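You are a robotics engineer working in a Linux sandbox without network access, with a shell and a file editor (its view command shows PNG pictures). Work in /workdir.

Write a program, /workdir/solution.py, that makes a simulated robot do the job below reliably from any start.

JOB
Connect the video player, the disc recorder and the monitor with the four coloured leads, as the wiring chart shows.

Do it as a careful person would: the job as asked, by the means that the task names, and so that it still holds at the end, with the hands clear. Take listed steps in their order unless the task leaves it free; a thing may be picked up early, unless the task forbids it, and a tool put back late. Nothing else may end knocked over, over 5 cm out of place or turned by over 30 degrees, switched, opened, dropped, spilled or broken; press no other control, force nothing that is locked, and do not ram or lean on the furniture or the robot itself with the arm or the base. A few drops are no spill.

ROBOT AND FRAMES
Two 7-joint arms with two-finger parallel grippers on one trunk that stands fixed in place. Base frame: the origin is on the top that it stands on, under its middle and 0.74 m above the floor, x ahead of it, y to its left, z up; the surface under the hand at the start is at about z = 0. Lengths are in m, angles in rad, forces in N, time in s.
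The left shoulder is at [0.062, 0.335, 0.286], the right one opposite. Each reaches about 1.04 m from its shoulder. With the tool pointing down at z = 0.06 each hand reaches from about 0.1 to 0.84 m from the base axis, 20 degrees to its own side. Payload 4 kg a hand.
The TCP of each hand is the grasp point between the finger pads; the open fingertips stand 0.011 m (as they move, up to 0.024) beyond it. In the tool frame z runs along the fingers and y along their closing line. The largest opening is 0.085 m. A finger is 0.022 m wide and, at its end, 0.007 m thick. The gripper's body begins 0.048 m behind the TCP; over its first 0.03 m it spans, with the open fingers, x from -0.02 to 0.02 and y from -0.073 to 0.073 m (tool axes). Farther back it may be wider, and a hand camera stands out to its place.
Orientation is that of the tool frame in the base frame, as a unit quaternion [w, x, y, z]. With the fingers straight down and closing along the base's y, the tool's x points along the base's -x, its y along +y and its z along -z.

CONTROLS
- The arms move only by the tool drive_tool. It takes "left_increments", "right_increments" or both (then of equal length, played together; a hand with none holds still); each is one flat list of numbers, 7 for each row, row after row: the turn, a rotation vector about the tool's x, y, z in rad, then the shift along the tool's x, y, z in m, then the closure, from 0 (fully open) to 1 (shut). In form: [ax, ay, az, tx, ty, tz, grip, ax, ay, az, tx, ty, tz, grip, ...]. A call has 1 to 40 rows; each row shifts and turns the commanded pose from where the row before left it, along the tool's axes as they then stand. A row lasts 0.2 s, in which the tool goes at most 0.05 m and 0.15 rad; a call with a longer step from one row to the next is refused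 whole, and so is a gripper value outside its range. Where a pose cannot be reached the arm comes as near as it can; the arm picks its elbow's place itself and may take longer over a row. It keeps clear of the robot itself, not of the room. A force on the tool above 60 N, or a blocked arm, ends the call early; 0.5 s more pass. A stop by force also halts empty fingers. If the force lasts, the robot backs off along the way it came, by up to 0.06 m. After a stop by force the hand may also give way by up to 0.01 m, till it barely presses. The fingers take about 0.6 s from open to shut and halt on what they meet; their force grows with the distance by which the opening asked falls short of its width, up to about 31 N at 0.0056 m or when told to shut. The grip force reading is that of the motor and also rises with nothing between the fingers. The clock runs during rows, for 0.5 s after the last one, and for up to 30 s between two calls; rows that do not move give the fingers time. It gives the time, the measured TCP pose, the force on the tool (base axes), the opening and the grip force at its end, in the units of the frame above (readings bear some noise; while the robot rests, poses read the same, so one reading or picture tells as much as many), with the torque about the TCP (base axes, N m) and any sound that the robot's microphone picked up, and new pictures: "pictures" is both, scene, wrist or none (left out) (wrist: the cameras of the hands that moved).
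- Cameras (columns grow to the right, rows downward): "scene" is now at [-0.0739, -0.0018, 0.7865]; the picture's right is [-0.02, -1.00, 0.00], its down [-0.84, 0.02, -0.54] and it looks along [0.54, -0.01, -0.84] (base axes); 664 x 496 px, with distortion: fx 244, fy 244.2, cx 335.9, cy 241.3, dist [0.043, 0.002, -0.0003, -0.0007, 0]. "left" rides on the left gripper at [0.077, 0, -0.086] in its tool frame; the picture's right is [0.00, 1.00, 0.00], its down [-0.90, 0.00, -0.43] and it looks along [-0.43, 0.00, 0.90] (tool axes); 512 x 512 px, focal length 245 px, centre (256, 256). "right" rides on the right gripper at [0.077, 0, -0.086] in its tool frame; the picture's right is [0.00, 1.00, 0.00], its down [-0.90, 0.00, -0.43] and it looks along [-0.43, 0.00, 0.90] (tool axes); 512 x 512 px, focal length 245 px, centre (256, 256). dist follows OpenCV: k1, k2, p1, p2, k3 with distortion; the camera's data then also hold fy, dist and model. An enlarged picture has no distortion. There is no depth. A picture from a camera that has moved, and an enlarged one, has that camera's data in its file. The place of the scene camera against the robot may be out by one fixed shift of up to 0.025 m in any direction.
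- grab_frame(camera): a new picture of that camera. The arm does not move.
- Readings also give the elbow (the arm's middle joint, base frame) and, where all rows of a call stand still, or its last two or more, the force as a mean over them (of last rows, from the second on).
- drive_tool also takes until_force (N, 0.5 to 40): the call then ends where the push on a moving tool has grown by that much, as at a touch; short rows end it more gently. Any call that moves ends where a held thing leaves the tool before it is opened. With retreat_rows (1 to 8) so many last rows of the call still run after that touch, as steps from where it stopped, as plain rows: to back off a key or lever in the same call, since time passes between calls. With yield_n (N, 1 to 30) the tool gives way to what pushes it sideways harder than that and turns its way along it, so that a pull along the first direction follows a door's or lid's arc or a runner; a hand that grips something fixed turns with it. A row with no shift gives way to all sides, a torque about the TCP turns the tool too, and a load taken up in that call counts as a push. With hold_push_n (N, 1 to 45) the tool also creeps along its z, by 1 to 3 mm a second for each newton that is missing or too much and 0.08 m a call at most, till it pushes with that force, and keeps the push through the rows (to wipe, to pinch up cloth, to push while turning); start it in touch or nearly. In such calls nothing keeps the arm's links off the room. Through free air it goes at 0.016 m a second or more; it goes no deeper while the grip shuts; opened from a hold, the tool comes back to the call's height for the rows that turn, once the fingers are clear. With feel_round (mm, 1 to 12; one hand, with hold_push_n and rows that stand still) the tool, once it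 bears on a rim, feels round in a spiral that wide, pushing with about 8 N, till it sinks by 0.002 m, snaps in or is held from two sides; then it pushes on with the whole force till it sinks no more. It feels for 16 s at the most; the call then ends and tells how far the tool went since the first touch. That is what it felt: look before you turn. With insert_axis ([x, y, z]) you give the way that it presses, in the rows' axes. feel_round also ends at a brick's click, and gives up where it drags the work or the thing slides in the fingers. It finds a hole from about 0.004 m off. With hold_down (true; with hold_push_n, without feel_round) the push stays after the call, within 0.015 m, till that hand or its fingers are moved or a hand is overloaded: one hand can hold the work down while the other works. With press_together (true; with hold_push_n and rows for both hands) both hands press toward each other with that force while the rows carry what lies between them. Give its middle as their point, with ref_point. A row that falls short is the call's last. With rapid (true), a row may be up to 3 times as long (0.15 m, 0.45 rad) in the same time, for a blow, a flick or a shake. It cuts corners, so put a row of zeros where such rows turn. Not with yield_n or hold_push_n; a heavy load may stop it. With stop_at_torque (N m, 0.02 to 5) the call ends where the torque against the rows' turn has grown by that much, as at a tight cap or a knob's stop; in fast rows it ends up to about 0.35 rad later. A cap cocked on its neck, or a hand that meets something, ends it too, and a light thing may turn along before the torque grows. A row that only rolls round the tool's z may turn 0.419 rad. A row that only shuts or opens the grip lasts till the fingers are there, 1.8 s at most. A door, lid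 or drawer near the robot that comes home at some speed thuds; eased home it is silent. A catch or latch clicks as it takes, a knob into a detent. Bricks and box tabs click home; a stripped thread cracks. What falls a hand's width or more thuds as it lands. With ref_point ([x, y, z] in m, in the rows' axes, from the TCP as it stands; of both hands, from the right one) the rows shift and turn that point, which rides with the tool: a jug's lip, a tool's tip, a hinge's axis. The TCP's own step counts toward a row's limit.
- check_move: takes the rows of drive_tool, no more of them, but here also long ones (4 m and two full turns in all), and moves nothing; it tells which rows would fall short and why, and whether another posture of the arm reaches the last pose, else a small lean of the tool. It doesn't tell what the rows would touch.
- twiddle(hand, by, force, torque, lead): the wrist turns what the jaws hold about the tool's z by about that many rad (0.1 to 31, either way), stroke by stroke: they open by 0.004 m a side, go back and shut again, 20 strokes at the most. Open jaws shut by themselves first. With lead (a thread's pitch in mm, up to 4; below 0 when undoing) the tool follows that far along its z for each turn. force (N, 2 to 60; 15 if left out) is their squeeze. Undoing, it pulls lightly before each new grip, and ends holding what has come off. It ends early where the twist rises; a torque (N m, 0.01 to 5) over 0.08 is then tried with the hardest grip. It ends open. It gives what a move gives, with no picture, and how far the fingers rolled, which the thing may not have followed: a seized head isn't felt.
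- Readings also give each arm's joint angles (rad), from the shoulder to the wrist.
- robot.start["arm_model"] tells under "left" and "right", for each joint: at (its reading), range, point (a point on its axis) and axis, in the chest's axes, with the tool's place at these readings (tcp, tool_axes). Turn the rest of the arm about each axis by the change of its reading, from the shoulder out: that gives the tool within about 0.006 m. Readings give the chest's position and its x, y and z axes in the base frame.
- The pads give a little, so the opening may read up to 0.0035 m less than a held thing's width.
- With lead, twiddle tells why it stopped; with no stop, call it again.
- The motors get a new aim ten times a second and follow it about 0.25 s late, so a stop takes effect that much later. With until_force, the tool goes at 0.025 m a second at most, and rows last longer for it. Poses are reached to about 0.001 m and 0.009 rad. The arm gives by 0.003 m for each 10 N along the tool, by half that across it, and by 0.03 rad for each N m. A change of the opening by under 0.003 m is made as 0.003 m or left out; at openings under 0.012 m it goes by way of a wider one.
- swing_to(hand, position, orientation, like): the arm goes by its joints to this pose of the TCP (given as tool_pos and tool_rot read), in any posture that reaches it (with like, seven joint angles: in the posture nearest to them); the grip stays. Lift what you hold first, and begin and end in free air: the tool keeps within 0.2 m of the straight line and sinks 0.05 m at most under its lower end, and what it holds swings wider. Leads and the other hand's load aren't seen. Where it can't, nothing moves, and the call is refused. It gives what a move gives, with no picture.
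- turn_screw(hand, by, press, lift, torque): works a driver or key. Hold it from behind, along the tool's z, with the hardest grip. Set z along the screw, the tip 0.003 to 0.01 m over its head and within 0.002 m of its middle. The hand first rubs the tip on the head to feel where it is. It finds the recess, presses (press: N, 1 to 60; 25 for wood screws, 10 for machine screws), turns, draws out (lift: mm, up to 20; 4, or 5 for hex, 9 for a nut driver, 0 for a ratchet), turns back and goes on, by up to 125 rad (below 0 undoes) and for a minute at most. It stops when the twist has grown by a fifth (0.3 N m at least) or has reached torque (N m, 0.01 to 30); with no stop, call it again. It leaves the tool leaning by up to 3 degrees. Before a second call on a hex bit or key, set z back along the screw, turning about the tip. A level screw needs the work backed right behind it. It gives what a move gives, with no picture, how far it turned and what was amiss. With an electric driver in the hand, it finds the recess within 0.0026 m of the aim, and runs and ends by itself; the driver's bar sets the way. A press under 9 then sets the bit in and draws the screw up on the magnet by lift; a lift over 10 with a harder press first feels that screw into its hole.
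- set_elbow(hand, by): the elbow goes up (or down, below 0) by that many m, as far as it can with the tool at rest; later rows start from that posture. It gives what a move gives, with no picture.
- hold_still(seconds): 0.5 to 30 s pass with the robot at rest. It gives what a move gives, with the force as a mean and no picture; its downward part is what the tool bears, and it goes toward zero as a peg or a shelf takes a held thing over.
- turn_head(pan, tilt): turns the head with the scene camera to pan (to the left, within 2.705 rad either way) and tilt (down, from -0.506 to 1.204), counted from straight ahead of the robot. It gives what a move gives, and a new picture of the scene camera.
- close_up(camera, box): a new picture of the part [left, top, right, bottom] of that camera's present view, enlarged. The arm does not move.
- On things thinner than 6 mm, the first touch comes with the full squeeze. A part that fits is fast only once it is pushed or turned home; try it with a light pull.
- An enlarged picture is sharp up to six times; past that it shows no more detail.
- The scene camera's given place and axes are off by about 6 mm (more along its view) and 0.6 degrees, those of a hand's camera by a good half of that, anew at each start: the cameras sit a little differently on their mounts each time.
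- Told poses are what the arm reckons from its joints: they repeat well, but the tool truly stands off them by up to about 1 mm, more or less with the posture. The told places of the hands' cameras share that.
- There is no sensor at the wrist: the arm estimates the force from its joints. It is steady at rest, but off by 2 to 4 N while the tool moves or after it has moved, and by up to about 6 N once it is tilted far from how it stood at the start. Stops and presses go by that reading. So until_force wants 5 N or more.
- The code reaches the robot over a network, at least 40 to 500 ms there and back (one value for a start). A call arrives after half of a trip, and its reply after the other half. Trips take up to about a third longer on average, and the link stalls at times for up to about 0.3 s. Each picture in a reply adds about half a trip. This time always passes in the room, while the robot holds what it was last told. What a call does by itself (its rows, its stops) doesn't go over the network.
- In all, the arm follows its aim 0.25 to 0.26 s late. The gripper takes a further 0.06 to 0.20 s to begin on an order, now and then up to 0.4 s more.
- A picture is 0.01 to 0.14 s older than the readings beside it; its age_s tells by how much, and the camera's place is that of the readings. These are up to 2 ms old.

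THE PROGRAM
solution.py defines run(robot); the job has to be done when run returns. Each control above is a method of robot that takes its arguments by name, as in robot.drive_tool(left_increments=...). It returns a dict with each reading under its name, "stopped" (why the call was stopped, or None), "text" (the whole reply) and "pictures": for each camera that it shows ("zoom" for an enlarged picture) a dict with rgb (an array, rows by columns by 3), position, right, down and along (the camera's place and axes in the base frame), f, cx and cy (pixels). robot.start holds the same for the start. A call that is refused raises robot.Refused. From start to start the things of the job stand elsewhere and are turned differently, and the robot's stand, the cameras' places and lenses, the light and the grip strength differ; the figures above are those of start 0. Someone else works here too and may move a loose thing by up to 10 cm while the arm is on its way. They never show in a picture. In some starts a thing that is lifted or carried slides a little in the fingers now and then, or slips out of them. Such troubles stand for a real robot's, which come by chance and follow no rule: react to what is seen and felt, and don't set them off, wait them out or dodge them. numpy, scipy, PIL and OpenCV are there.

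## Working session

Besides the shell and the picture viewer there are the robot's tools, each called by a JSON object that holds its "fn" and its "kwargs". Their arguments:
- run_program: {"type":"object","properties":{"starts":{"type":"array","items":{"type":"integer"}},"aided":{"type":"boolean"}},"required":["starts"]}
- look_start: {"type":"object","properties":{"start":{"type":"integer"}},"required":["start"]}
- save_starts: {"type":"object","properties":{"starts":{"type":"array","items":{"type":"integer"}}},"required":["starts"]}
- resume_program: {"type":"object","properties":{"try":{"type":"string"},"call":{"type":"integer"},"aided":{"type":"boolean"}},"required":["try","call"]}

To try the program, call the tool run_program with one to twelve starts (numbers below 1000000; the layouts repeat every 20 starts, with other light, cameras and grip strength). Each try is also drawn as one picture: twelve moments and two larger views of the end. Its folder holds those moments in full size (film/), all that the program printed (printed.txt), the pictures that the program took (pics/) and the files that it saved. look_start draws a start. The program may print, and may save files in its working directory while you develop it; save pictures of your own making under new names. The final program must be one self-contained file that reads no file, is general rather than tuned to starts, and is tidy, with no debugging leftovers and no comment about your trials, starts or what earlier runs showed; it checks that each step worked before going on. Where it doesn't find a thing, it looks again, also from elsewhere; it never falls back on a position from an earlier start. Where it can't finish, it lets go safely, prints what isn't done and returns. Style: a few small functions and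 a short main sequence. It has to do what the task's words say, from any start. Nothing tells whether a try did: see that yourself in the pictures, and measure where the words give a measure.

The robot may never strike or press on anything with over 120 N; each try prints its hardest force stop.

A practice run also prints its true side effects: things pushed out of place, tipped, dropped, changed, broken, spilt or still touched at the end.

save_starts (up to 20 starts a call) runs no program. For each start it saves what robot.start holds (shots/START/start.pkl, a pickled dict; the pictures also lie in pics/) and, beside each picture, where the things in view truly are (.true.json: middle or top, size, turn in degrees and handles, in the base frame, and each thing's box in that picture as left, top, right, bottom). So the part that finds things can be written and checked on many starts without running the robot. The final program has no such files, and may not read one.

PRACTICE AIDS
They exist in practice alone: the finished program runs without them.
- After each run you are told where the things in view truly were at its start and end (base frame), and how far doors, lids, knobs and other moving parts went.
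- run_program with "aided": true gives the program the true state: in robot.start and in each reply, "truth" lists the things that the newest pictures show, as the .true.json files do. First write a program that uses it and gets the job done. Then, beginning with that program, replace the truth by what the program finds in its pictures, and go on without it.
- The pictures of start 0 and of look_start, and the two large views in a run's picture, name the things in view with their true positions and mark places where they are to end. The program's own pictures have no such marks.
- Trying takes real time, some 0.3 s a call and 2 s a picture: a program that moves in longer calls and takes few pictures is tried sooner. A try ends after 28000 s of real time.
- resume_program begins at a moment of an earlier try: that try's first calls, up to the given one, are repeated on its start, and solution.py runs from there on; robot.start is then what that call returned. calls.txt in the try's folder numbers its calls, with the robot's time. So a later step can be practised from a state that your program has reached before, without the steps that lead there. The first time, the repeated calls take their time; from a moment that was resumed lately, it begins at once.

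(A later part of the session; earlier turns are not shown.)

```bash
cd /workdir && cat src/a_head.py src/b_vision.py src/c_leads.py
```

```text
"""Connect the video player, the disc recorder and the monitor with the four coloured leads.

The hand cameras find the sockets and the plugs. For each plug, one hand picks it up and pushes it
home until it clicks, while the other hand holds the device down.
"""
from collections import namedtuple
from itertools import product

import cv2
import numpy as np
from scipy.ndimage import map_coordinates
from scipy.optimize import least_squares, minimize
from scipy.spatial.distance import cdist
from scipy.spatial.transform import Rotation

# The wiring chart: each lead joins the two sockets of its own colour.
CHART = {"yellow": ("player", "recorder"), "white": ("player", "recorder"),
         "red": ("player", "recorder"), "blue": ("recorder", "monitor")}
# Each device's depth, width and height, and how far its sockets lie left of the middle of its front.
DEVICES = {"player": ((0.22, 0.36, 0.099), {"yellow": -0.04, "white": -0.09, "red": -0.14}),
           "recorder": ((0.22, 0.27, 0.109), {"yellow": 0.105, "white": 0.055, "red": 0.005, "blue": -0.06}),
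           "monitor": ((0.22, 0.21, 0.234), {"blue": 0.07, "grey": 0.02})}
SOCKET_Z, SOCKET_RADIUS = 0.042, 0.011
# A plug, measured along its axis from the middle of its body: end of the boot, body, tip of the pin.
BOOT_END, HALF_BODY, PIN_TIP, PLUG_RADIUS = -0.025, 0.015, 0.027, 0.006
SIDES = {"left": 1, "right": -1}
UP = np.array([0.0, 0.0, 1.0])

FINGERTIP, OPENING = 0.0238, 0.022
# Balls round the nearly shut hand, its wrist and its camera: x, y, z and radius in the tool frame.
HAND = np.array([(0, side * y, z, radius) for side in (-1, 1)
                 for y, z, radius in ((0.010, 0.012, 0.012), (0.020, -0.022, 0.016), (0.043, -0.058, 0.020))]
                + [(0, 0, z, 0.045) for z in np.linspace(-0.11, -0.31, 5)]
                + [(0.082, 0, -0.1, 0.025), (0.06, 0.025, -0.155, 0.03), (0.06, -0.025, -0.155, 0.03)])
# Balls round the robot's mast and the feet of its arms, in the base frame.
TRUNK = np.array([(0, 0, z, 0.08 if z < 0.15 else 0.04) for z in np.arange(0, 0.8, 0.05)]
                 + [(0.06, side * 0.33, z, 0.052) for side in (-1, 1) for z in np.linspace(0, 0.28, 7)])


class Setback(Exception):
    """A step did not work; the hands are cleared and the table is looked over again."""


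# ---------------------------------------------------------------- geometry

class Pose(namedtuple("Pose", "p R")):
    """A place and its axes (columns). A plug's pose has the middle of its body and x along its pin."""

    def __matmul__(self, other):
        return Pose(self.p + self.R @ other.p, self.R @ other.R)

    def __add__(self, shift):
        return Pose(self.p + shift, self.R)

    @property
    def inverse(self):
        return Pose(-self.p @ self.R, self.R.T)

    @property
    def heading(self):
        return np.arctan2(self.R[1, 0], self.R[0, 0])


def tool_axes(heading, tilt, roll=0.0):
    """Fingers down with the camera behind them; `tilt` leans the wrist back and `roll` to the right."""
    return Rotation.from_euler("ZXY", [heading, roll, -tilt]).as_matrix() @ np.diag([-1.0, 1.0, -1.0])


def fingertips_at(point, axes):
    return Pose(point - FINGERTIP * axes[:, 2], axes)


def level(heading):
    """The level unit vector of a heading."""
    return np.stack([np.cos(heading), np.sin(heading), np.zeros_like(heading)], -1)


def turn(vector):
    return Rotation.from_rotvec(vector).as_matrix()


def wrap(angle):
    return (angle + np.pi) % (2 * np.pi) - np.pi


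def unit(vector):
    return vector / np.linalg.norm(vector)


def ramp(value, low, high):
    return np.clip((value - low) / (high - low), 0, 1)


def grid(first, second):
    return np.stack(np.meshgrid(first, second, indexing="ij"), -1)


class Device:
    """A device on the table; `place` is the middle of its front (x, y) and the heading into its sockets."""

    def __init__(self, name, place):
        self.name, self.place = name, np.array(place, float)
        self.size, self.sockets = np.array(DEVICES[name][0]), DEVICES[name][1]
        self.filled = set()

    @property
    def axes(self):
        return turn(self.place[2] * UP)

    def point(self, local):
        return np.asarray(local) @ self.axes.T + [*self.place[:2], 0]

    def socket(self, colour):
        return self.point([0, self.sockets[colour], SOCKET_Z])

    def seat(self, colour, roll=0.0):
        """The pose of a plug that is home in a socket."""
        return Pose(self.socket(colour), self.axes) @ Pose(np.array([-HALF_BODY, 0, 0]), turn([roll, 0, 0]))

    def boxes(self):
        """Middles and half sizes, in the device's axes, of its case, what stands behind it, and its plugs."""
        case = (self.size / 2 * [1, 0, 1], self.size / 2)
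        behind = ([self.size[0] + 0.25, 0, 0.14], [0.25, self.size[1] / 2 + 0.1, 0.14])
        plugs = [([-0.022, self.sockets[colour], SOCKET_Z], [0.022, 0.007, 0.007]) for colour in self.filled]
        return np.array([case, behind] + plugs)

    def distance(self, points):
        local = (points - [*self.place[:2], 0]) @ self.axes
        outside = [np.abs(local - middle) - half for middle, half in self.boxes()]
        return np.min([np.linalg.norm(np.maximum(d, 0), axis=-1) + np.minimum(d.max(-1), 0) for d in outside], 0)


# ---------------------------------------------------------------- pictures

class View:
    """A hand camera's picture; `mount` is the camera's shift and turn from its told place."""

    def __init__(self, picture, hand, mount):
        self.hand, self.mount = hand, mount
        self.told = Pose(np.array(picture["position"]), np.array([picture[k] for k in ("right", "down", "along")]).T)
        self.f, self.centre = picture["f"], np.array([picture["cx"], picture["cy"]]) - 0.5
        rgb = picture["rgb"].astype(np.float32)
        coarse = cv2.resize(rgb, (64, 64), interpolation=cv2.INTER_AREA).reshape(-1, 3) + 10
        self.rgb = rgb / np.median(coarse / coarse.mean(1, keepdims=True), 0)

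    @property
    def camera(self):
        return Pose(self.told.p + self.told.R @ self.mount[:3], self.told.R @ turn(self.mount[3:]))

    def project(self, points):
        place, axes = self.camera
        local = (points - place) @ axes
        return local[..., :2] / np.maximum(local[..., 2:], 1e-3) * self.f + self.centre

    def on_level(self, pixel, z):
        """Where the ray through a pixel meets a level plane."""
        place, axes = self.camera
        ray = axes @ [*(pixel - self.centre), self.f]
        return place + ray * (z - place[2]) / min(ray[2], -1e-6)

    def resample(self, image, points):
        pixels = self.project(points).astype(np.float32)
        return cv2.remap(image, pixels[..., 0], pixels[..., 1], cv2.INTER_LINEAR)

    def shows(self, points):
        pixels = self.project(points)
        return np.all((pixels > 2) & (pixels < np.array(self.rgb.shape[1::-1]) - 3), -1)


def tint(rgb, colour):
    """How strongly each pixel has a lead's colour; for white, its brightness."""
    r, g, b = np.moveaxis(rgb, -1, 0)
    if colour in ("white", "grey"):
        return rgb.min(-1) / 255
    excess = {"yellow": np.minimum(r, g) - b, "red": r - g - np.abs(g - b), "blue": b - r}[colour]
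    return excess / (rgb.max(-1) + 20)


def coloured_discs(view, colour):
    """Places, at socket height, of the separate patches of a colour that are about as big as a socket."""
    count, labels = cv2.connectedComponents((tint(view.rgb, colour) > 0.2).astype(np.uint8))
    places = []
    for label in range(1, count):
        pixels = np.argwhere(labels == label)[:, ::-1]
        place = view.on_level(pixels.mean(0), SOCKET_Z)
        length = np.ptp(pixels, axis=0).max() / view.f * ((place - view.camera.p) @ view.camera.R[:, 2])
        if len(pixels) >= 8 and 0.011 < length < 0.034 and 0.2 < place[0] < 0.65:
            places.append(place)
    return places


def spot_socket(view, device, colour, reach, rim=True):
    """The pixel of a socket's hole within `reach` of where it is expected, and how clearly it shows.

    Without `rim` only the middle of the coloured disc is used, as seen between the closed fingers.
    """
    step, margin = 0.00025, 0.014
    steps = np.arange(-int((reach + margin) / step), int((reach + margin) / step) + 1) * step
    face = device.socket(colour) + grid(steps, steps) @ device.axes.T[1:]
    patch = view.resample(view.rgb, face)
    edge = int(margin / step)
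    radius = np.linalg.norm(grid(*[np.arange(-edge, edge + 1) * step] * 2), axis=-1)

    def ring(image, inner, outer):
        kernel = ((radius >= inner) & (radius <= outer)).astype(np.float32)
        return cv2.filter2D(image, -1, kernel / kernel.sum())[edge:-edge, edge:-edge]

    band = (0.0034, SOCKET_RADIUS - 0.001 if rim else 0.005)
    disc = ring(patch, *band)
    spread = np.sqrt(np.maximum(ring(patch ** 2, *band) - disc ** 2, 0).sum(-1))
    score = (disc - ring(patch, 0, 0.0018)).max(-1) - 2 * spread
    if rim:
        score += np.linalg.norm(disc - ring(patch, SOCKET_RADIUS + 0.0005, SOCKET_RADIUS + 0.0025), axis=-1)
    if colour not in ("white", "grey"):
        score -= 200 * (tint(disc, colour) < 0.15)
    best = np.unravel_index(np.argmax(cv2.GaussianBlur(score, (0, 0), 1)), score.shape)
    inside = all(0 < index < len(score) - 1 for index in best)
    place = face[best[0] + edge, best[1] + edge]
    return view.project(place), score[best] / (disc[best].max() + 20) * inside * view.shows(place)


def guess_devices(view):
    """Rough places of the devices whose socket colours show in a picture."""
    discs = {colour: coloured_discs(view, colour) for colour in ("yellow", "red", "blue")}
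    guesses = []
    for yellow, red in product(discs["yellow"], discs["red"]):
        if abs(np.linalg.norm(yellow - red) - 0.10) < 0.012 and yellow[1] - red[1] > 0.06:
            heading = np.arctan2(red[0] - yellow[0], yellow[1] - red[1])
            guesses += [(name, "red", red, heading) for name in ("player", "recorder")]
    guesses += [("monitor", "blue", blue, h) for blue in discs["blue"] for h in np.arange(-0.8, 0.5, 0.03)]
    best = {}
    for name, colour, socket, heading in guesses:
        device = Device(name, [*(socket - DEVICES[name][1][colour] * level(heading + np.pi / 2))[:2], heading])
        score = likeness(view, device)
        if score > best.get(name, (0.0,))[0]:
            best[name] = (score, device)
    return best


def likeness(view, device):
    """How well a picture agrees with a device at this place; below zero where it does not."""
    def seen(across, heights):
        points = device.point(np.insert(grid(across, heights), 0, 0, -1))
        return view.resample(view.rgb, points)[view.shows(points)]

    offsets = list(device.sockets.values())
    panel = seen(np.linspace(min(offsets) - 0.02, max(offsets) + 0.02, 20), [0.016, 0.024])
    around = {c: seen(y + np.array([-0.006, 0.006]), [SOCKET_Z]) for c, y in device.sockets.items()}
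    if len(panel) < 30 or not all(len(pixels) for pixels in around.values()):
        return -1.0
    bright, table = np.median(panel.mean(-1)), np.median(view.rgb[:200])
    if device.name == "monitor":
        grey, screen = around["grey"].mean(), seen(np.linspace(-0.075, 0.075, 16), [0.10, 0.14, 0.18])
        if len(screen) < 10 or np.median(tint(panel, "yellow")) < 0.04 or np.median(screen) > 0.6 * bright:
            return -1.0
        between = seen(device.sockets["grey"] + np.array([-0.016, 0.016]), [SOCKET_Z]).mean()
        return (between - grey - panel.mean(-1).std()) / bright
    if device.name == "recorder":
        return min(bright / table - 0.8, tint(around["blue"], "blue").mean() - 0.1)
    return min(0.9 - bright / table, tint(around["white"], "white").mean() - bright / 255 - 0.1)


def fit_devices(devices, sightings, mounts=()):
    """Move the devices, and the camera mounts if given, to agree with (view, device, colour, pixel) sightings."""
    parts = [device.place for device in devices] + list(mounts)
    start = np.concatenate(parts)
    leeway = np.concatenate([[0.05, 0.05, 0.05]] * len(devices) + [[0.005] * 3 + [0.008] * 3] * len(mounts))

    def misfit(x):
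        for part, values in zip(parts, np.split(start + x * leeway, np.cumsum([len(p) for p in parts]))):
            part[:] = values
        errors = [(view.project(device.socket(colour)) - pixel) / (0.0016 * view.f)
                  for view, device, colour, pixel in sightings]
        return np.concatenate(errors + [x])

    errors = misfit(least_squares(misfit, np.zeros(len(start)), loss="soft_l1").x)
    return np.median(np.abs(errors[:2 * len(sightings)]))


def hidden_pixels(view, devices, balls):
    """The pixels that show a device, the robot or the camera's own fingers rather than the table."""
    hidden = np.zeros(view.rgb.shape[:2], np.uint8)
    hidden[max(0, int(view.centre[1] + 0.08 * view.f)):] = 1
    cube = np.array(list(product(np.linspace(-1, 1, 6), repeat=3)))
    sphere = cube / np.linalg.norm(cube, axis=1, keepdims=True)
    solids = [device.point(middle + cube * (half + 0.003))
              for device in devices.values() for middle, half in device.boxes()]
    for points in solids + [ball[:3] + (ball[3] + 0.012) * sphere for ball in balls]:
        ahead = points[(points - view.camera.p) @ view.camera.R[:, 2] > 0.02]
        if len(ahead):
            cv2.fillConvexPoly(hidden, cv2.convexHull(view.project(ahead).astype(np.int32)), 1)
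    return hidden


def lead_shares(rgb, seen, step):
    """How much each cell of a plan of the table shows of each lead, from 0 to 1."""
    wide, narrow = (int(size / step) | 1 for size in (0.05, 0.007))
    window = cv2.getStructuringElement(cv2.MORPH_ELLIPSE, (narrow, narrow))
    rgb = np.where(seen[..., None], rgb, np.median(rgb[seen], 0) if seen.any() else 0)
    table = cv2.medianBlur(np.clip(rgb, 0, 255).astype(np.uint8), wide).astype(np.float32)
    # Closing fills in the glints on a plug, which would pass for white.
    shares = {colour: cv2.morphologyEx(ramp(tint(rgb, colour), 0.09, 0.27), cv2.MORPH_CLOSE, window)
              for colour in CHART if colour != "white"}
    rise = np.maximum((rgb - table).min(-1), 0) * ramp(np.max(list(shares.values()), 0), 0.7, 0.3)
    shares["white"] = rise / np.maximum(cv2.dilate(rise, window), 15 + 0.5 * table.min(-1))
    return shares


class LeadMap:
    """A plan of part of the table with the leads on it, drawn from (view, hidden pixels) pairs."""

    # Where a plug's colour is expected (weight above zero) and where not: weight, places along and across it.
    PATTERN = [(1.0, np.linspace(-0.014, 0.014, 6), [-0.0042, 0.0042]),
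               (0.5, [-0.021, -0.027], [0.0]),
               (-1.0, np.linspace(-0.03, 0.015, 6), [-0.012, 0.012]),
               (-0.5, [0.021, 0.025], [-0.004, 0.004]),
               (-0.5, [0.033, 0.037], [-0.004, 0.0, 0.004])]

    def __init__(self, views, middle, half_size, step):
        self.corner, self.step = np.subtract(middle[:2], half_size), step
        cells = self.corner + grid(*[np.arange(0, 2 * half, step) for half in half_size])
        points = np.insert(cells, 2, PLUG_RADIUS, -1)
        nearest = np.full(cells.shape[:2], np.inf)
        self.leads = {colour: np.zeros(cells.shape[:2], np.float32) for colour in CHART}
        for view, hidden in views:
            seen = view.shows(points) & (view.resample(hidden, points) == 0)
            distance = np.where(seen, np.linalg.norm(points - view.camera.p, axis=-1), np.inf)
            better, nearest = distance < nearest, np.minimum(distance, nearest)
            for colour, share in lead_shares(view.resample(view.rgb, points), seen, step).items():
                self.leads[colour][better] = share[better]
        self.unseen = np.isinf(nearest)
        self.points = {colour: cells[share > 0.7] for colour, share in self.leads.items()}

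    def plugs(self, colour):
        """Scores and poses of what looks like a loose plug of a colour, the likeliest first."""
        covered = np.max([self.leads[other] for other in CHART if other != colour] + [self.unseen], 0)
        image = np.minimum(self.leads[colour] + 0.5 * covered, 1)
        cells = np.argwhere(cv2.GaussianBlur(self.leads[colour], (0, 0), 0.003 / self.step) > 0.72)
        turns = turn(np.arange(0, 2 * np.pi, 0.1)[:, None] * UP)
        score, found = 0, []
        for weight, along, across in self.PATTERN:
            offsets = grid(along, across).reshape(-1, 2) @ turns[:, :2, :2].transpose(0, 2, 1) / self.step
            samples = np.moveaxis(cells[:, None, None] + offsets, -1, 0)
            score = score + weight * map_coordinates(image, samples, order=1, mode="nearest").mean(-1)
        while len(cells) and score.max() > 0.85:
            cell, heading = np.unravel_index(np.argmax(score), score.shape)
            place = np.append(self.corner + cells[cell] * self.step, PLUG_RADIUS)
            found.append((score.max(), Pose(place, turns[heading])))
            score[np.linalg.norm(cells - cells[cell], axis=1) * self.step < 0.04] = 0
        return found

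    def astride(self, colour, place, heading):
        """The place and opening at which the fingers stand on both sides of a lead, or None."""
        along, across = ((self.points[colour] - place[:2]) @ turn(heading * UP)[:2, :2]).T
        between = (np.abs(along) < 0.013) & (np.abs(across) < 0.035)
        if not between.any() or np.ptp(along[between]) < 0.018 or np.ptp(across[between]) > 0.038:
            return None
        aside = (across[between].max() + across[between].min()) / 2
        return place + aside * level(heading + np.pi / 2), np.ptp(across[between]) + 0.008

    def finger_room(self, colour, place, heading, opening=OPENING):
        """The gap between the open fingertips, astride one lead at a place, and all the other leads."""
        points = np.vstack([self.points[other] for other in CHART if other != colour])
        local = np.abs((points - place[:2]) @ turn(heading * UP)[:2, :2])
        beside = local[local[:, 1] > PLUG_RADIUS]
        return (beside - [0.011, opening / 2 + 0.007]).max(1).min(initial=0.05)


def outline(view, plug):
    """Pixels just inside and just outside the edges of a plug that is seen from behind."""
    towards = (view.camera.p - plug.p) @ plug.R * [0, 1, 1]
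    top = unit(towards)
    side = np.cross([1, 0, 0], top)

    def ring(along, radius, angles):
        return [along, 0, 0] + radius * (np.outer(np.sin(angles), side) + np.outer(np.cos(angles), top))

    def flank(start, end, first, last, sign):
        return np.linspace([start, 0, 0] + sign * first * side, [end, 0, 0] + sign * last * side, 6)

    edges = [ring(HALF_BODY, PLUG_RADIUS, np.linspace(-1.1, 1.1, 12)),
             ring(-0.0132, PLUG_RADIUS, np.linspace(1.5, 2.3, 4)),
             ring(-0.0132, PLUG_RADIUS, -np.linspace(1.5, 2.3, 4))]
    edges += [flank(-0.011, 0.013, PLUG_RADIUS, PLUG_RADIUS, sign) for sign in (-1, 1)]
    edges += [flank(-0.0235, -0.019, 0.0033, 0.0039, sign) for sign in (-1, 1)]
    pixels = [view.project(plug.p + edge @ plug.R.T) for edge in edges]
    tangents = np.vstack([np.gradient(edge, axis=0) for edge in pixels])
    normals = tangents[:, ::-1] * [1, -1] / np.linalg.norm(tangents, axis=1, keepdims=True)
    return np.vstack(pixels), normals


def fit_plug(view, posed, spread):
    """Vary posed(x), within about `spread`, until the plug's outline lies on edges in the picture."""
    scale = view.f / np.linalg.norm(posed(0 * spread).p - view.camera.p)
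    image = cv2.GaussianBlur(np.log(view.rgb + 20), (0, 0), 0.0003 * scale)

    def mismatch(x):
        pixels, normals = outline(view, posed(x * spread))
        sides = np.array([pixels + sign * 0.0005 * scale * normals for sign in (-1, 1)], np.float32)
        inside, outside = cv2.remap(image, sides[..., 0], sides[..., 1], cv2.INTER_LINEAR)
        return 0.01 * x @ x - np.tanh(np.abs(inside - outside).max(-1) / 0.5).mean()

    starts = sorted(map(np.array, product(np.linspace(-1.5, 1.5, 7), repeat=len(spread))), key=mismatch)[:4]
    simplex = 0.3 * np.vstack([0 * spread, np.eye(len(spread))])
    best = min((minimize(mismatch, x, method="Nelder-Mead", options={"initial_simplex": x + simplex, "xatol": 0.02})
                for x in starts), key=lambda result: result.fun)
    return posed(best.x * spread), -best.fun


def fit_lying_plug(view, plug):
    return fit_plug(view, lambda x: plug @ Pose(np.array([x[0], x[1], 0]), turn(x[2] * UP)),
                    np.array([0.003, 0.0012, 0.1]))[0]
```

```bash
cd /workdir && cat src/d_arm.py src/e_plan.py src/f_bench.py
```

```text
# ---------------------------------------------------------------- arms

class Arm:
    """One arm: its geometry, its readings and its plain moves."""

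    def __init__(self, robot, name, readings):
        self.robot, self.name, self.side, self.readings = robot, name, SIDES[name], readings
        self.mount, self.opening, self.busy = np.zeros(6), OPENING, False
        model = robot.start["arm_model"][name]
        chest, axes = np.array(robot.start["chest position"]), np.array(robot.start["chest axes"])
        self.modelled, (self.low, self.high) = np.array(model["at"]), np.array(model["range"]).T
        self.pivots = model["point"] @ axes + chest
        self.hinges = np.array([unit(hinge) for hinge in model["axis"] @ axes])
        self.tool = Pose(model["tcp"] @ axes + chest, (model["tool_axes"] @ axes).T)
        self.seeds = np.random.default_rng(0).uniform(self.low, self.high, (160, 7))

    def reading(self, name):
        return np.array(self.readings[f"{self.name}_{name}"])

    @property
    def joints(self):
        return self.reading("joint angles")

    @property
    def pose(self):
        return Pose(self.reading("tool_pos"), Rotation.from_quat(np.roll(self.reading("tool_rot"), -1)).as_matrix())

    def forward(self, postures):
        """Tool poses, joint pivots and joint axes of an array of postures."""
        axes, shift, pivots, hinges = np.tile(np.eye(3), (len(postures), 1, 1)), 0, [], []
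        for pivot, hinge, angles in zip(self.pivots, self.hinges, (postures - self.modelled).T):
            pivots.append(axes @ pivot + shift)
            hinges.append(axes @ hinge)
            axes = axes @ turn(angles[:, None] * hinge)
            shift = pivots[-1] - axes @ pivot
        return Pose(shift, axes) @ self.tool, np.stack(pivots, 1), np.stack(hinges, 1)

    def solve(self, pose, postures, steps):
        """Bend each of the postures towards a tool pose; also tells which of them get there."""
        for _ in range(steps):
            tool, pivots, hinges = self.forward(postures)
            twist = Rotation.from_matrix(pose.R @ tool.R.transpose(0, 2, 1)).as_rotvec()
            error = np.hstack([pose.p - tool.p, 0.3 * twist])
            jacobian = np.concatenate([np.cross(hinges, tool.p[:, None] - pivots), 0.3 * hinges], 2)
            normal = jacobian.transpose(0, 2, 1) @ jacobian + 2e-4 * np.eye(6)
            change = (jacobian @ np.linalg.solve(normal, error[..., None]))[..., 0]
            change /= np.maximum(1, 2 * np.abs(change).max(1, keepdims=True))
            postures = np.clip(postures + change, self.low + 0.05, self.high - 0.05)
        return postures, np.linalg.norm(error, axis=1) < 1e-3

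    def balls(self, postures):
        """Balls (x, y, z, radius) round the hand, the forearm and the upper arm in each posture."""
        tool, pivots, _ = self.forward(np.atleast_2d(postures))
        hand = tool.p[:, None] + HAND[:, :3] @ tool.R.transpose(0, 2, 1)
        links = [pivots[:, a] + share * (pivots[:, b] - pivots[:, a])
                 for a, b, last in ((3, 5, 0.75), (3, 1, 0.6)) for share in np.linspace(0, last, 4)]
        centres = np.concatenate([hand, np.stack(links, 1)], 1)
        return np.insert(centres, 3, np.append(HAND[:, 3], [0.055] * len(links)), 2)

    def call(self, control, **arguments):
        try:
            reply = getattr(self.robot, control)(**arguments)
        except self.robot.Refused as refusal:
            raise Setback(f"{control} was refused: {refusal}")
        self.readings.update(reply)
        return reply

    def drive(self, steps, **options):
        """Play rows of turns and shifts, with the fingers at their set opening."""
        rows = [float(value) for step in steps for value in (*step, 1 - self.opening / 0.085)]
        return self.call("drive_tool", **{f"{self.name}_increments": rows}, **options)

    def move(self, goal, step=0.025, **options):
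        """Take the tool straight to a pose; tells whether it got there."""
        way = self.pose.inverse @ goal
        twist = Rotation.from_matrix(way.R).as_rotvec()
        count = int(min(40, 1 + max(np.linalg.norm(way.p) / step, np.linalg.norm(twist) / 0.12)))
        reply = self.drive([(*twist / count, *way.p @ turn(twist * row / count) / count) for row in range(count)],
                           **options)
        return not reply["stopped"] and np.linalg.norm(self.pose.p - goal.p) < 0.006

    def grip(self, opening):
        self.opening = opening
        self.drive(np.zeros((1, 6)))

    def swing(self, posture, halvings=2):
        """Go to a posture by the joints, in shorter legs if the whole way is refused."""
        tool = self.forward(posture[None])[0]
        try:
            reply = self.call("swing_to", hand=self.name, position=tool.p[0].tolist(), like=posture.tolist(),
                              orientation=np.roll(Rotation.from_matrix(tool.R[0]).as_quat(), 1).tolist())
        except Setback:
            if not halvings:
                raise
            self.swing((self.joints + posture) / 2, halvings - 1)
            return self.swing(posture, halvings - 1)
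        if reply["stopped"]:
            raise Setback(f"the {self.name} arm was stopped on its way: {reply['stopped']}")

    def look(self, box=None):
        reply = self.call("close_up", camera=self.name, box=box) if box else self.call("grab_frame", camera=self.name)
        return View(reply["pictures"]["zoom" if box else self.name], self.name, self.mount)


# ---------------------------------------------------------------- planning

def gaps(balls, others):
    """The gap from each ball to the nearest of some other balls."""
    centres = balls[..., :3].reshape(-1, 3)
    return (cdist(centres, others[:, :3]) - others[:, 3]).min(1).reshape(balls.shape[:-1]) - balls[..., 3]


def clearance(balls, devices, others=None):
    """The smallest gap from each set of balls to the devices, the trunk and, less a margin, another arm."""
    room = [device.distance(balls[..., :3]) - balls[..., 3] for device in devices.values()]
    room.append(gaps(balls, TRUNK) - 0.01)
    if others is not None:
        room.append(gaps(balls, others) - 0.03)
    return np.min(room, 0).min(-1)


def hand_room(pose, devices, opening=OPENING):
    centres = HAND[:, :3].copy()
    centres[:6, 1] += np.sign(centres[:6, 1]) * (opening - OPENING) / 2
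    return clearance(np.insert(pose.p + centres @ pose.R.T, 3, HAND[:, 3], 1), devices)


def postures_for(arm, poses, devices, others=None):
    """Costs and postures (option, pose, joint) in which an arm can run through poses that lie close together."""
    chain, usable = [arm.seeds], True
    for pose in poses:
        postures, reached = arm.solve(pose, chain[-1], 30 if len(chain) == 1 else 8)
        usable &= reached & (len(chain) == 1 or np.abs(postures - chain[-1]).max(1) < 0.9)
        chain.append(postures)
    chain = np.stack(chain[1:], 1)[usable]
    if not len(chain):
        return np.zeros(0), chain
    balls = arm.balls(chain.reshape(-1, 7)).reshape(*chain.shape[:2], -1, 4)
    room = clearance(balls[:, :, 6:], devices, others).min(1)
    slack = np.minimum(chain - arm.low, arm.high - chain).min(1) * [1, 1, 1, 2, 1, 1, 1]
    stretch = chain[..., 3].min(1)
    elbow = balls[:, :, len(HAND), 2].min(1)
    cost = 6 * np.exp(-slack / 0.15).sum(1) + np.exp(-room / 0.015) + 3 * np.exp(-stretch / 0.3) - 4 * elbow
    usable = (room > 0.003) & (slack.min(1) > 0.12) & (elbow > 0.2)
    return cost[usable], chain[usable]


def travel(starts, goals):
    """The cost of the joints' way between each pair of postures."""
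    return 0.4 * cdist(starts, goals, "chebyshev") + 0.25 * cdist(starts, goals)


def route(arm, start, goal, devices, others, anchor=None):
    """Postures to swing through, keeping clear of everything and within a held lead's length; None if blocked."""
    share = np.linspace(0, 1, 13)[:, None]
    middles = (start + goal) / 2 + np.random.default_rng(1).normal(size=(120, 7)) * [[[0]], [[0.2]], [[0.45]], [[0.8]]]
    for vias in (middles[0, :1], *np.clip(middles[1:], arm.low + 0.1, arm.high - 0.1)):
        vias = vias[:, None]
        ways = np.concatenate([start + share * (vias - start), vias + share * (goal - vias)], 1)
        balls = arm.balls(ways.reshape(-1, 7)).reshape(*ways.shape[:2], -1, 4)
        room = np.minimum(clearance(balls, devices, others), (balls[..., 2] - balls[..., 3]).min(-1) - 0.03)
        ramps = np.linspace(0, 0.1, ways.shape[1])
        clear = room >= np.minimum(0.03, np.minimum(room[0, 0] + ramps, room[0, -1] + ramps[::-1])) - 0.005
        if anchor is not None:
            span = np.linalg.norm(balls[:, :, 0, :3] - anchor, axis=-1)
            clear &= (span < max(LEAD_LENGTH - 0.03, span[0, 0] + 0.01)) & (balls[:, :, 0, 2] < 0.22)
        vias = vias[clear.all(1), 0]
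        if len(vias):
            best = vias[np.argmin(travel(vias, [start, goal]).sum(1))]
            return [goal] if np.allclose(best, middles[0, 0]) else [best, goal]
    return None


# ---------------------------------------------------------------- the bench and looking it over

CAMERA = np.array([0.077, 0.0, -0.086])
CAMERA_AIM = np.array([-0.43, 0.0, 0.90])
# Places of the left hand's camera (x, y, z) with the hand's heading, tilt and roll; mirrored for the right.
LOOKOUTS = [(0.17, 0.26, 0.42, 0.2, 0.1, -0.1), (0.14, 0.17, 0.34, 0.5, 0.35, -0.1), (0.27, 0.24, 0.42, 1.3, 0.0, 0.0)]
OUT_OF_THE_WAY = (0.20, 0.52, 0.52, 0.9, 0.0, 0.0)


class Bench:
    """The two arms and what is known of the table."""

    def __init__(self, robot):
        readings = dict(robot.start)
        self.arms = [Arm(robot, name, readings) for name in SIDES]
        self.devices = {}
        self.failures = []

    def other(self, arm):
        return self.arms[self.arms[0] is arm]

    def other_balls(self, arm):
        other = self.other(arm)
        return other.balls(other.joints)[0]

    def go(self, arm, posture, anchor=None):
        """Swing an arm to a posture; the other arm makes way if it has to."""
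        def way():
            return route(arm, arm.joints, posture, self.devices, self.other_balls(arm), anchor)

        blocked = gaps(arm.balls(posture), self.other_balls(arm)).min() < 0.06
        if (blocked or not way()) and not self.other(arm).busy:
            self.reach(self.other(arm), station(self.other(arm), OUT_OF_THE_WAY))
        for leg in way() or [None]:
            if leg is None:
                raise Setback(f"the {arm.name} arm has no clear way")
            arm.swing(leg)

    def reach(self, arm, pose):
        """Swing an arm to a tool pose, if that is possible as things stand."""
        if np.linalg.norm(arm.pose.p - pose.p) < 0.01 and np.allclose(arm.pose.R, pose.R, atol=0.05):
            return True
        others = self.other_balls(arm)
        cost, postures = postures_for(arm, [pose], self.devices, others)
        for index in np.argsort(cost + travel([arm.joints], postures[:, 0])[0])[:3]:
            way = route(arm, arm.joints, postures[index, 0], self.devices, others)
            if way:
                for leg in way:
                    arm.swing(leg)
                return True
        return False

    def look_from(self, lookout):
        """Take both hands to a look-out and return their pictures."""
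        there = {arm: self.reach(arm, station(arm, lookout)) for arm in self.arms}
        return [arm.look() for arm in self.arms if there[arm] or self.reach(arm, station(arm, lookout))]

    def with_hidden(self, view):
        arm = self.arms[list(SIDES).index(view.hand)]
        balls = np.vstack([TRUNK, self.other_balls(arm), arm.balls(arm.joints)[0, len(HAND):]])
        return view, hidden_pixels(view, self.devices, balls)

    def open_sockets(self):
        return [(colour, self.devices[name]) for colour, name in ORDER if colour not in self.devices[name].filled]

    def mishaps(self, place):
        return sum(np.linalg.norm(place[:2] - failure[:2]) < 0.02 for failure in self.failures)


def station(arm, lookout):
    x, y, z, heading, tilt, roll = lookout
    axes = tool_axes(arm.side * heading, tilt, arm.side * roll)
    return Pose([x, arm.side * y, z] - axes @ CAMERA, axes)


def sightings_of(devices, views, reach):
    """The open sockets that show clearly in the pictures, within `reach` of where they are expected."""
    found = []
    for view, device in product(views, devices):
        for colour in sorted(set(device.sockets) - device.filled):
            socket = device.socket(colour)
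            ray = socket - view.camera.p
            if view.shows(socket) and view.project(socket)[1] < 280 and ray @ device.axes[:, 0] > 0.3 * np.linalg.norm(ray) \
                    and np.linalg.norm(ray) < 0.6:
                pixel, quality = spot_socket(view, device, colour, reach)
                if quality > 0.25:
                    found.append((view, device, colour, pixel))
    return found


def find_devices(bench):
    """Find the three devices, then measure them and the cameras' mounts from several sides."""
    best = {}
    for lookout in LOOKOUTS:
        for view in bench.look_from(lookout):
            for name, guess in guess_devices(view).items():
                best[name] = max(guess, best.get(name, guess), key=lambda scored: scored[0])
        if len(best) == len(DEVICES):
            break
    else:
        raise Setback(f"cannot find the {' and the '.join(set(DEVICES) - set(best))}")
    bench.devices = {name: device for name, (_, device) in best.items()}
    devices, views = list(bench.devices.values()), []
    for arm, (name, colour) in zip(bench.arms, (("player", "red"), ("recorder", "blue"))):
        device = bench.devices[name]
        for heading, roll in ((0.6, 0.0), (0.0, 0.35), (-0.45, 0.0)):
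            for tilt in (0.42, 0.25, 0.1):
                axes = tool_axes(device.place[2] + arm.side * heading, tilt, arm.side * roll)
                pose = Pose(device.socket(colour) - axes @ (CAMERA + 0.26 * CAMERA_AIM), axes)
                if hand_room(pose, bench.devices) > 0.03 and bench.reach(arm, pose):
                    views.append(arm.look())
                    break
        bench.reach(arm, station(arm, LOOKOUTS[0]))
    for reach in (0.014, 0.004):
        sightings = [s for s in sightings_of(devices, views, reach) if np.linalg.norm(s[1].socket(s[2]) - s[0].camera.p) < 0.42]
        misfit = fit_devices(devices, sightings, [arm.mount for arm in bench.arms])
    note("survey", len(views), len(sightings), misfit, {d.name: d.place for d in devices}, [a.mount for a in bench.arms])
    if misfit > 1.0 or {sighting[1] for sighting in sightings} != set(devices):
        bench.devices = {}
        raise Setback("the pictures of the sockets do not agree")


def follow_devices(bench, views):
    """Keep up with a device that has been shifted."""
    for device in {device for _, device in bench.open_sockets()}:
        before = device.place.copy()
        sightings = sightings_of([device], views, 0.02)
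        if not sightings:
            guesses = [guess_devices(view).get(device.name) for view in views]
            if any(guesses):
                device.place[:] = max(filter(None, guesses), key=lambda scored: scored[0])[1].place
                sightings = sightings_of([device], views, 0.02)
        if sightings:
            fit_devices([device], sightings)
        shift = max(np.linalg.norm(device.socket(c) - Device(device.name, before).socket(c)) for c in device.sockets)
        note("follow", device.name, len(sightings), shift)
        if not sightings or shift < 0.005:
            device.place[:] = before


def look_over(bench, lookouts):
    """A plan of the table with the leads on it."""
    views = []
    for lookout in lookouts:
        new = bench.look_from(lookout)
        if not views:
            follow_devices(bench, new)
        views += [bench.with_hidden(view) for view in new]
    return LeadMap(views, (0.3, 0.0), (0.3, 0.6), 0.0015)
```

```bash
cd /workdir && cat src/g_choose.py src/h_work.py
```

```text
# ---------------------------------------------------------------- choosing what to do next

ORDER = [("red", "player"), ("white", "player"), ("yellow", "player"), ("yellow", "recorder"),
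         ("white", "recorder"), ("red", "recorder"), ("blue", "monitor"), ("blue", "recorder")]
HOVER, STANDOFF, LEAD_LENGTH = 0.08, 0.008, 0.40
Job = namedtuple("Job", "colour device plug arm tilt roll pick put")
Drag = namedtuple("Drag", "colour arm place heading tilt start shift swivel")


def lead_ends(bench, table, colour):
    """The poses of a lead's two plugs, in the order of its devices on the chart; None for one that is not seen."""
    devices = [bench.devices[name] for name in CHART[colour]]
    ends = [device.seat(colour) if colour in device.filled else None for device in devices]
    found = sorted(table.plugs(colour), key=lambda scored: 0.1 * bench.mishaps(scored[1].p) - scored[0])
    loose = sorted([plug for _, plug in found[:ends.count(None)]], key=lambda plug: -plug.p[1])
    if len(loose) == 1 and ends == [None, None] and loose[0].R[1, 0] < 0:
        return [None, loose[0]]
    return [end or (loose.pop(0) if loose else None) for end in ends]


def lead_course(first, second):
    """Roughly where a lead will lie between two plugs: a curve of its length that leaves both straight."""
    t = np.linspace(0, 1, 40)[:, None]
    for bulge in np.arange(0.06, 0.3, 0.02):
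        knots = [plug.p + (BOOT_END - bulge * inner) * plug.R[:, 0]
                 for plug, inner in ((first, 0), (first, 1), (second, 1), (second, 0))]
        course = np.hstack([(1 - t) ** 3, 3 * t * (1 - t) ** 2, 3 * t ** 2 * (1 - t), t ** 3]) @ knots
        if np.linalg.norm(np.diff(course, axis=0), axis=1).sum() > LEAD_LENGTH:
            break
    return np.vstack([first.p, course])


def grasp_of(plug, tilt):
    """The tool pose that takes a lying plug by the rear of its body."""
    return pinch_at(plug.p - 0.003 * plug.R[:, 0], plug.heading, tilt) + 0.001 * UP


def pinch_at(place, heading, tilt):
    """The tool pose in which the shut fingertips just reach the table at a place."""
    return fingertips_at(np.array([*place[:2], 0.011 * np.sin(tilt)]), tool_axes(heading, tilt))


def way_in(device, colour, roll, hold):
    """Tool poses that bring a plug home: waiting above and before the socket, just short of it, and seated."""
    seated = device.seat(colour, roll) @ hold
    short = seated + (HALF_BODY - PIN_TIP - STANDOFF) * device.axes[:, 0]
    return [short + device.axes @ [-0.03, 0, 0.05], short, seated]


def anchor_of(bench, colour):
    """Where a lead leaves its seated plug; None if both plugs are loose."""
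    seats = [device.seat(colour) for device in bench.devices.values() if colour in device.filled]
    return seats[0].p + BOOT_END * seats[0].R[:, 0] if seats else None


def plan_job(bench, plug, colour, device):
    """The easiest way for either arm to take a plug to its socket, or None."""
    options = []
    for arm, tilt in product(bench.arms, (0.2, 0.35)):
        grasp = grasp_of(plug, tilt)
        if hand_room(grasp, bench.devices) < 0.004:
            continue
        pick_cost, picks = postures_for(arm, [grasp + HOVER * UP, grasp], bench.devices)
        pick_cost += travel([arm.joints], picks[:, 0])[0]
        for roll in arm.side * np.array([0.0, 0.25, 0.5] if len(picks) else []):
            poses = way_in(device, colour, roll, plug.inverse @ grasp)
            put_cost, puts = postures_for(arm, poses, bench.devices)
            if len(puts) and hand_room(poses[-1], bench.devices) > 0.002:
                cost = pick_cost[:, None] + put_cost + 2 * travel(picks[:, 0], puts[:, 0]) + abs(roll) + tilt
                pick, put = np.unravel_index(np.argmin(cost), cost.shape)
                options.append((cost[pick, put], Job(colour, device, plug, arm, tilt, roll, picks[pick], puts[put])))
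    for cost, job in sorted(options, key=lambda option: option[0])[:4]:
        if route(job.arm, job.pick[0], job.put[0], bench.devices, None, anchor_of(bench, colour)):
            note("job", colour, device.name, job.arm.name, cost, job.tilt, job.roll, plug.p[:2], np.degrees(plug.heading), round(np.abs(job.pick[0] - job.put[0]).max(), 1))
            return job
    return None


def pinches_near(bench, table, colour, plug):
    """Places and headings at which the fingers can take hold of a lead, the best ones near its plug first."""
    points, options = table.points[colour], []
    for point in points[np.unique(np.round(points / 0.015), axis=0, return_index=True)[1]]:
        for heading in np.arange(-np.pi, np.pi, np.pi / 12):
            place, opening = table.astride(colour, np.append(point, 0), heading) or (None, None)
            if not opening or table.finger_room(colour, place, heading, opening) < 0.003:
                continue
            distance = np.linalg.norm(place - plug.p)
            for tilt in (0.15, 0.35) if distance < 0.012 else (0.15,):
                room = hand_room(pinch_at(place, heading, tilt), bench.devices, opening)
                if room > 0.003:
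                    cost = 10 * distance + 20 * opening + np.exp(-room / 0.005) + bench.mishaps(place) \
                        + np.exp(-table.finger_room(colour, place, heading, opening) / 0.008)
                    options.append((cost, place, heading, tilt))
    return [option[1:] for option in sorted(options, key=lambda option: option[0])]


def drops_for(bench, table, colour, plug, place, heading):
    """Shifts and turns of a pinched lead that leave its plug easy to take, the best first."""
    heading += np.pi * (level(heading) @ (plug.p + 0.02 * plug.R[:, 0] - place) < 0)
    reach, anchor, options = level(heading) @ (plug.p - place), anchor_of(bench, colour), []
    for x, y, swivel in product(np.arange(-0.12, 0.13, 0.03), np.arange(-0.12, 0.13, 0.03), (-0.7, 0.0, 0.7)):
        shift = np.array([x, y, 0])
        moved = Pose(place + shift + reach * level(heading + swivel), turn((heading + swivel) * UP))
        if np.linalg.norm(moved.p - plug.p) < 0.04 or (anchor is not None and np.linalg.norm(
                place + shift - anchor) > max(0.36 - abs(reach), np.linalg.norm(place - anchor) - 0.01)):
            continue
        room = min(table.finger_room(colour, moved.p, moved.heading), hand_room(grasp_of(moved, 0.3), bench.devices))
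        astray = max(0, 0.2 - moved.p[0]) + max(0, abs(moved.p[1]) - 0.36)
        options.append((4 * np.linalg.norm(shift) + 0.3 * abs(swivel) - 40 * min(room, 0.04) + 15 * astray
                        + max(0, -moved.R[0, 0]) + bench.mishaps(moved.p), shift, swivel))
    return [option[1:] for option in sorted(options, key=lambda option: option[0])]


def drag_poses(drag):
    """Tool poses of a drag: above the lead, on it, lifted, carried over, set down and above it again."""
    take = pinch_at(drag.place, drag.heading, drag.tilt)
    leave = pinch_at(drag.place + drag.shift, drag.heading + drag.swivel, drag.tilt) + 0.003 * UP
    return [take + HOVER * UP, take, take + 0.025 * UP, leave + 0.03 * UP, leave, leave + HOVER * UP]


def plan_drag(bench, table, colour, plug):
    """A way to pull an awkward plug out into the open by its lead, or None."""
    for place, heading, tilt in pinches_near(bench, table, colour, plug)[:25]:
        options = []
        for (shift, swivel), arm in product(drops_for(bench, table, colour, plug, place, heading)[:3], bench.arms):
            drag = Drag(colour, arm, place, heading, tilt, None, shift, swivel)
            if min(hand_room(pose, bench.devices) for pose in drag_poses(drag)) > 0.002:
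                cost, postures = postures_for(arm, drag_poses(drag), bench.devices)
                cost += travel([arm.joints], postures[:, 0])[0] + 0.3 * len(options)
                options += [(cost[index], drag._replace(start=postures[index, 0])) for index in np.argsort(cost)[:1]]
        for cost, drag in sorted(options, key=lambda option: option[0]):
            if route(drag.arm, drag.arm.joints, drag.start, bench.devices, None):
                note("drag", colour, drag.arm.name, cost, "plug", plug.p[:2], np.degrees(plug.heading), "at", place[:2], np.degrees(heading), tilt, drag.shift[:2], drag.swivel)
                return drag
    return None


def next_step(bench, table):
    """The next plug to push home, or else the next one to drag into the open; None if none can be reached."""
    ends = {colour: dict(zip(CHART[colour], lead_ends(bench, table, colour))) for colour in CHART}
    loose = [(ends[c][device.name], c, device) for c, device in bench.open_sockets() if ends[c][device.name]]
    ranked = []
    for plug, colour, device in loose:
        far_end = [end for name, end in ends[colour].items() if name != device.name][0]
        course = lead_course(device.seat(colour), far_end or plug)
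        buries = sum(np.linalg.norm((course - other.p)[:, :2], axis=1).min() < 0.04 for other, c, _ in loose if c != colour)
        covered = table.finger_room(colour, plug.p, plug.heading) < 0.001 or bench.mishaps(plug.p) > 1
        ranked.append((3 * covered + buries + bench.mishaps(plug.p), covered, plug, colour, device))
    note("rank", *[f"{c[0]}{d.name[0]}:{r}" for r, _, _, c, d in ranked])
    for _, covered, plug, colour, device in sorted(ranked, key=lambda entry: entry[0]):
        step = not covered and plan_job(bench, plug, colour, device) or plan_drag(bench, table, colour, plug)
        if step:
            return step
        note("stuck", colour, device.name, plug.p, np.degrees(plug.heading))
    return None


def step_for_unseen(bench, table):
    """A drag for a lead whose loose plug is hidden: it is taken far from its other plug."""
    for colour, _ in bench.open_sockets():
        ends, points = lead_ends(bench, table, colour), np.insert(table.points[colour], 2, PLUG_RADIUS, 1)
        if None in ends and len(points):
            known = (ends[0] or ends[1] or Pose(points.mean(0), None)).p
            furthest = points[np.argmax(np.linalg.norm(points - known, axis=1))]
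            away = furthest - known
            drag = plan_drag(bench, table, colour, Pose(furthest, turn(np.arctan2(away[1], away[0]) * UP)))
            if drag:
                return drag
    return None


# ---------------------------------------------------------------- handling plugs and leads

def zoom_on(arm, point, size):
    """An enlarged picture, `size` pixels wide, round a point."""
    local = (point - arm.pose.p) @ arm.pose.R - CAMERA
    pixel = 256 + 245 * np.array([local[1], local @ np.cross(CAMERA_AIM, [0, 1, 0])]) / (local @ CAMERA_AIM)
    left, top = np.clip(pixel - size / 2, 0, 512 - size).astype(int).tolist()
    return arm.look([left, top, left + size, top + size])


def look_closely(bench, arm, place):
    view = zoom_on(arm, place, 200)
    return view, LeadMap([bench.with_hidden(view)], place, (0.07, 0.07), 0.0005)


def take(arm, pose, widths):
    """Lower the fingers to a pose and shut them on something within a range of widths."""
    arm.move(pose + 0.02 * UP)
    free = arm.reading("contact_force")
    if not arm.move(pose, step=0.007) or arm.reading("contact_force")[2] - free[2] > 10:
        raise Setback("the fingers did not get down to the table")
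    note("down", arm.pose.p - pose.p, arm.reading("contact_force") - free)
    arm.grip(0.0)
    note("gripped", arm.reading("width"))
    check_held(arm, widths)


def check_held(arm, widths=(0.0095, 0.0135)):
    if not widths[0] < arm.reading("width") < widths[1]:
        raise Setback(f"the {arm.name} hand does not hold what it should")


def let_go(arm):
    """Open the fingers a little and lift them clear."""
    if arm.opening < OPENING:
        arm.grip(OPENING)
    if arm.pose.p[2] < 0.085:
        arm.move(arm.pose + (0.03 * UP - 0.05 * arm.pose.R[:, 2]))
    arm.opening, arm.busy = OPENING, False


def pull_clear(bench, drag):
    """Pinch a lead and carry it a little way, so that its plug comes to lie in the open."""
    arm = drag.arm
    bench.failures.append(drag.place)
    try:
        bench.go(arm, drag.start)
        table = look_closely(bench, arm, drag.place)[1]
        place, opening = table.astride(drag.colour, drag.place, drag.heading) or (None, None)
        if not opening or table.finger_room(drag.colour, place, drag.heading, opening) < 0:
            raise Setback(f"the {drag.colour} lead does not lie as it seemed")
        poses = drag_poses(drag._replace(place=place))
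        note("pinch", place - drag.place, opening)
        if hand_room(poses[1], bench.devices, opening) < -0.002:
            raise Setback(f"there is no room for the hand at the {drag.colour} lead")
        arm.opening = opening
        take(arm, poses[1], (0.0005, 0.02))
        arm.move(poses[2])
        arm.move(poses[3], step=0.015)
        note("dragged", arm.reading("width"), arm.reading("contact_force"))
        arm.move(poses[4], step=0.012)
    finally:
        let_go(arm)


def pick_up(bench, job):
    """Look closely at the plug, take it and lift it; returns the tool's pose in the plug's frame."""
    arm = job.arm
    bench.go(arm, job.pick[0])
    view, table = look_closely(bench, arm, job.plug.p)
    near = [plug for _, plug in table.plugs(job.colour)
            if np.linalg.norm(plug.p - job.plug.p) < 0.025 and plug.R[:, 0] @ job.plug.R[:, 0] > 0.85]
    if not near:
        raise Setback(f"the {job.colour} plug is not where it was")
    plug = fit_lying_plug(view, near[0])
    grasp = grasp_of(plug, job.tilt)
    room = table.finger_room(job.colour, plug.p, plug.heading)
    note("hover", plug.p[:2], np.degrees(plug.heading), room, plug=plug, colour=job.colour)
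    if room < -0.001 or hand_room(grasp, bench.devices) < 0:
        raise Setback(f"there is no room for the fingers at the {job.colour} plug")
    take(arm, grasp, (0.0095, 0.0135))
    hold = Pose((plug.inverse @ arm.pose).p * [1, 0, 1], tool_axes(0.0, job.tilt))
    note("hold", hold=hold, colour=job.colour)
    zoom_on(arm, plug.p, 130)
    arm.move(arm.pose + HOVER * UP, step=0.02)
    check_held(arm)
    return hold


def hold_down(bench, job):
    """Press the other hand's shut fingers on top of the device, as nearly in line with the socket as they can."""
    helper, device = bench.other(job.arm), job.device
    others = np.vstack([*job.arm.balls(job.put), bench.other_balls(helper)])
    options = []
    for depth, aside, lean, heading in product((0.06, 0.13), (0.0, 0.06), (0.0, 0.4), (0.7, 1.8)):
        edge = device.size[1] / 2 - 0.03
        across = np.clip(device.sockets[job.colour] + helper.side * aside, -edge, edge)
        point = device.point([depth, across, device.size[2] + 0.011 * np.sin(lean)])
        pose = fingertips_at(point, turn([-helper.side * lean, 0, 0]) @ tool_axes(helper.side * heading, 0.0))
        cost, postures = postures_for(helper, [pose + 0.05 * UP, pose], bench.devices, others)
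        cost += travel([helper.joints], postures[:, 0])[0] + 10 * abs(across - device.sockets[job.colour]) + lean
        options += [(cost[index], postures[index, 0], pose) for index in np.argsort(cost)[:1]]
    for _, posture, pose in sorted(options, key=lambda option: option[0])[:4]:
        if route(helper, helper.joints, posture, bench.devices, bench.other_balls(helper)):
            bench.go(helper, posture)
            helper.busy = True
            helper.opening = 0.0
            helper.move(pose + 0.006 * UP, step=0.012)
            reply = helper.drive(np.zeros((10, 6)), hold_push_n=25, hold_down=True, insert_axis=(-UP @ pose.R).tolist())
            note("brace", pose.p, helper.pose.p - pose.p, helper.reading("contact_force"), reply["stopped"])
            return True
    note("no brace")
    return False


def push_home(bench, job, hold):
    """Line the pin up with the hole and push until the plug clicks."""
    arm, device = job.arm, job.device
    for attempt, raised in enumerate((0.0, 0.0035, -0.0035)):
        if not arm.move(way_in(device, job.colour, job.roll, hold)[1] + raised * UP, step=0.012):
            raise Setback(f"the way to the {device.name}'s {job.colour} socket is blocked")
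        check_held(arm)
        view = zoom_on(arm, (arm.pose @ hold.inverse).p, 130)
        pixel, quality = spot_socket(view, device, job.colour, 0.006, rim=False)
        shift = view.on_level(pixel, SOCKET_Z) - device.socket(job.colour)
        note("standoff", quality, shift @ device.axes, hold=hold, seat=device.seat(job.colour, job.roll))
        if quality > 0.2:
            device.place[:2] += shift[:2]
        short = way_in(device, job.colour, job.roll, hold)[1] + raised * UP
        arm.move(short + (STANDOFF - 0.003) * device.axes[:, 0])
        reply = arm.drive(np.zeros((10, 6)), hold_push_n=28, feel_round=4,
                          insert_axis=(device.axes[:, 0] @ arm.pose.R).tolist())
        error = (arm.pose.p - way_in(device, job.colour, job.roll, hold)[2].p) @ device.axes
        note("push", reply.get("heard"), error, reply.get(f"the {arm.name} tool went since the first touch"), reply.get(f"{arm.name}_mean force"))
        zoom_on(arm, (arm.pose @ hold.inverse).p, 130)
        if "snap" in str(reply.get("heard")):
            device.filled.add(job.colour)
            return
    raise Setback(f"the {job.colour} plug did not click into the {device.name}")


def release_device(helper):
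    if helper.busy:
        helper.opening, helper.busy = OPENING, False
        helper.move(helper.pose + 0.06 * UP)


def put_back(bench, job):
    """Draw a plug back from its socket and lay it where it came from."""
    arm = job.arm
    if np.linalg.norm(arm.pose.p - job.device.socket(job.colour)) < 0.07:
        arm.move(arm.pose + -0.03 * job.device.axes[:, 0], step=0.01)
        arm.move(arm.pose + 0.05 * UP)
    release_device(bench.other(arm))
    bench.go(arm, job.pick[0], anchor_of(bench, job.colour))
    arm.move(grasp_of(job.plug, job.tilt) + 0.004 * UP, step=0.015)


def connect(bench, job):
    """Take one plug from the table to its socket."""
    arm = job.arm
    try:
        arm.busy = True
        hold = pick_up(bench, job)
        waiting = way_in(job.device, job.colour, job.roll, hold)[0]
        bench.go(arm, arm.solve(waiting, job.put[:1], 10)[0][0], anchor_of(bench, job.colour))
        check_held(arm)
        zoom_on(arm, (arm.pose @ hold.inverse).p, 130)
        hold_down(bench, job)
        push_home(bench, job, hold)
    except Setback:
        bench.failures.append(job.plug.p)
        if arm.opening == 0 and arm.reading("width") > 0.002 and arm.pose.p[2] > 0.045:
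            put_back(bench, job)
        raise
    finally:
        let_go(arm)
        release_device(bench.other(arm))


# ---------------------------------------------------------------- the job

def advance(bench):
    """Look the table over, from more sides if need be, and take one step; tells whether there was one."""
    step = next_step(bench, look_over(bench, LOOKOUTS[:1]))
    if not step:
        table = look_over(bench, LOOKOUTS)
        step = next_step(bench, table) or step_for_unseen(bench, table)
    if step:
        (connect if isinstance(step, Job) else pull_clear)(bench, step)
    return bool(step)


def run(robot):
    bench = Bench(robot)
    for arm in bench.arms:
        arm.grip(OPENING)
    for _ in range(18):
        try:
            if not bench.devices:
                find_devices(bench)
            if not bench.open_sockets() or not advance(bench):
                break
        except Setback as setback:
            print("Setback:", setback)
    bench.look_from(LOOKOUTS[0])
    for colour, device in bench.open_sockets():
        print(f"Not done: the {colour} plug is not in the {device.name}.")
```

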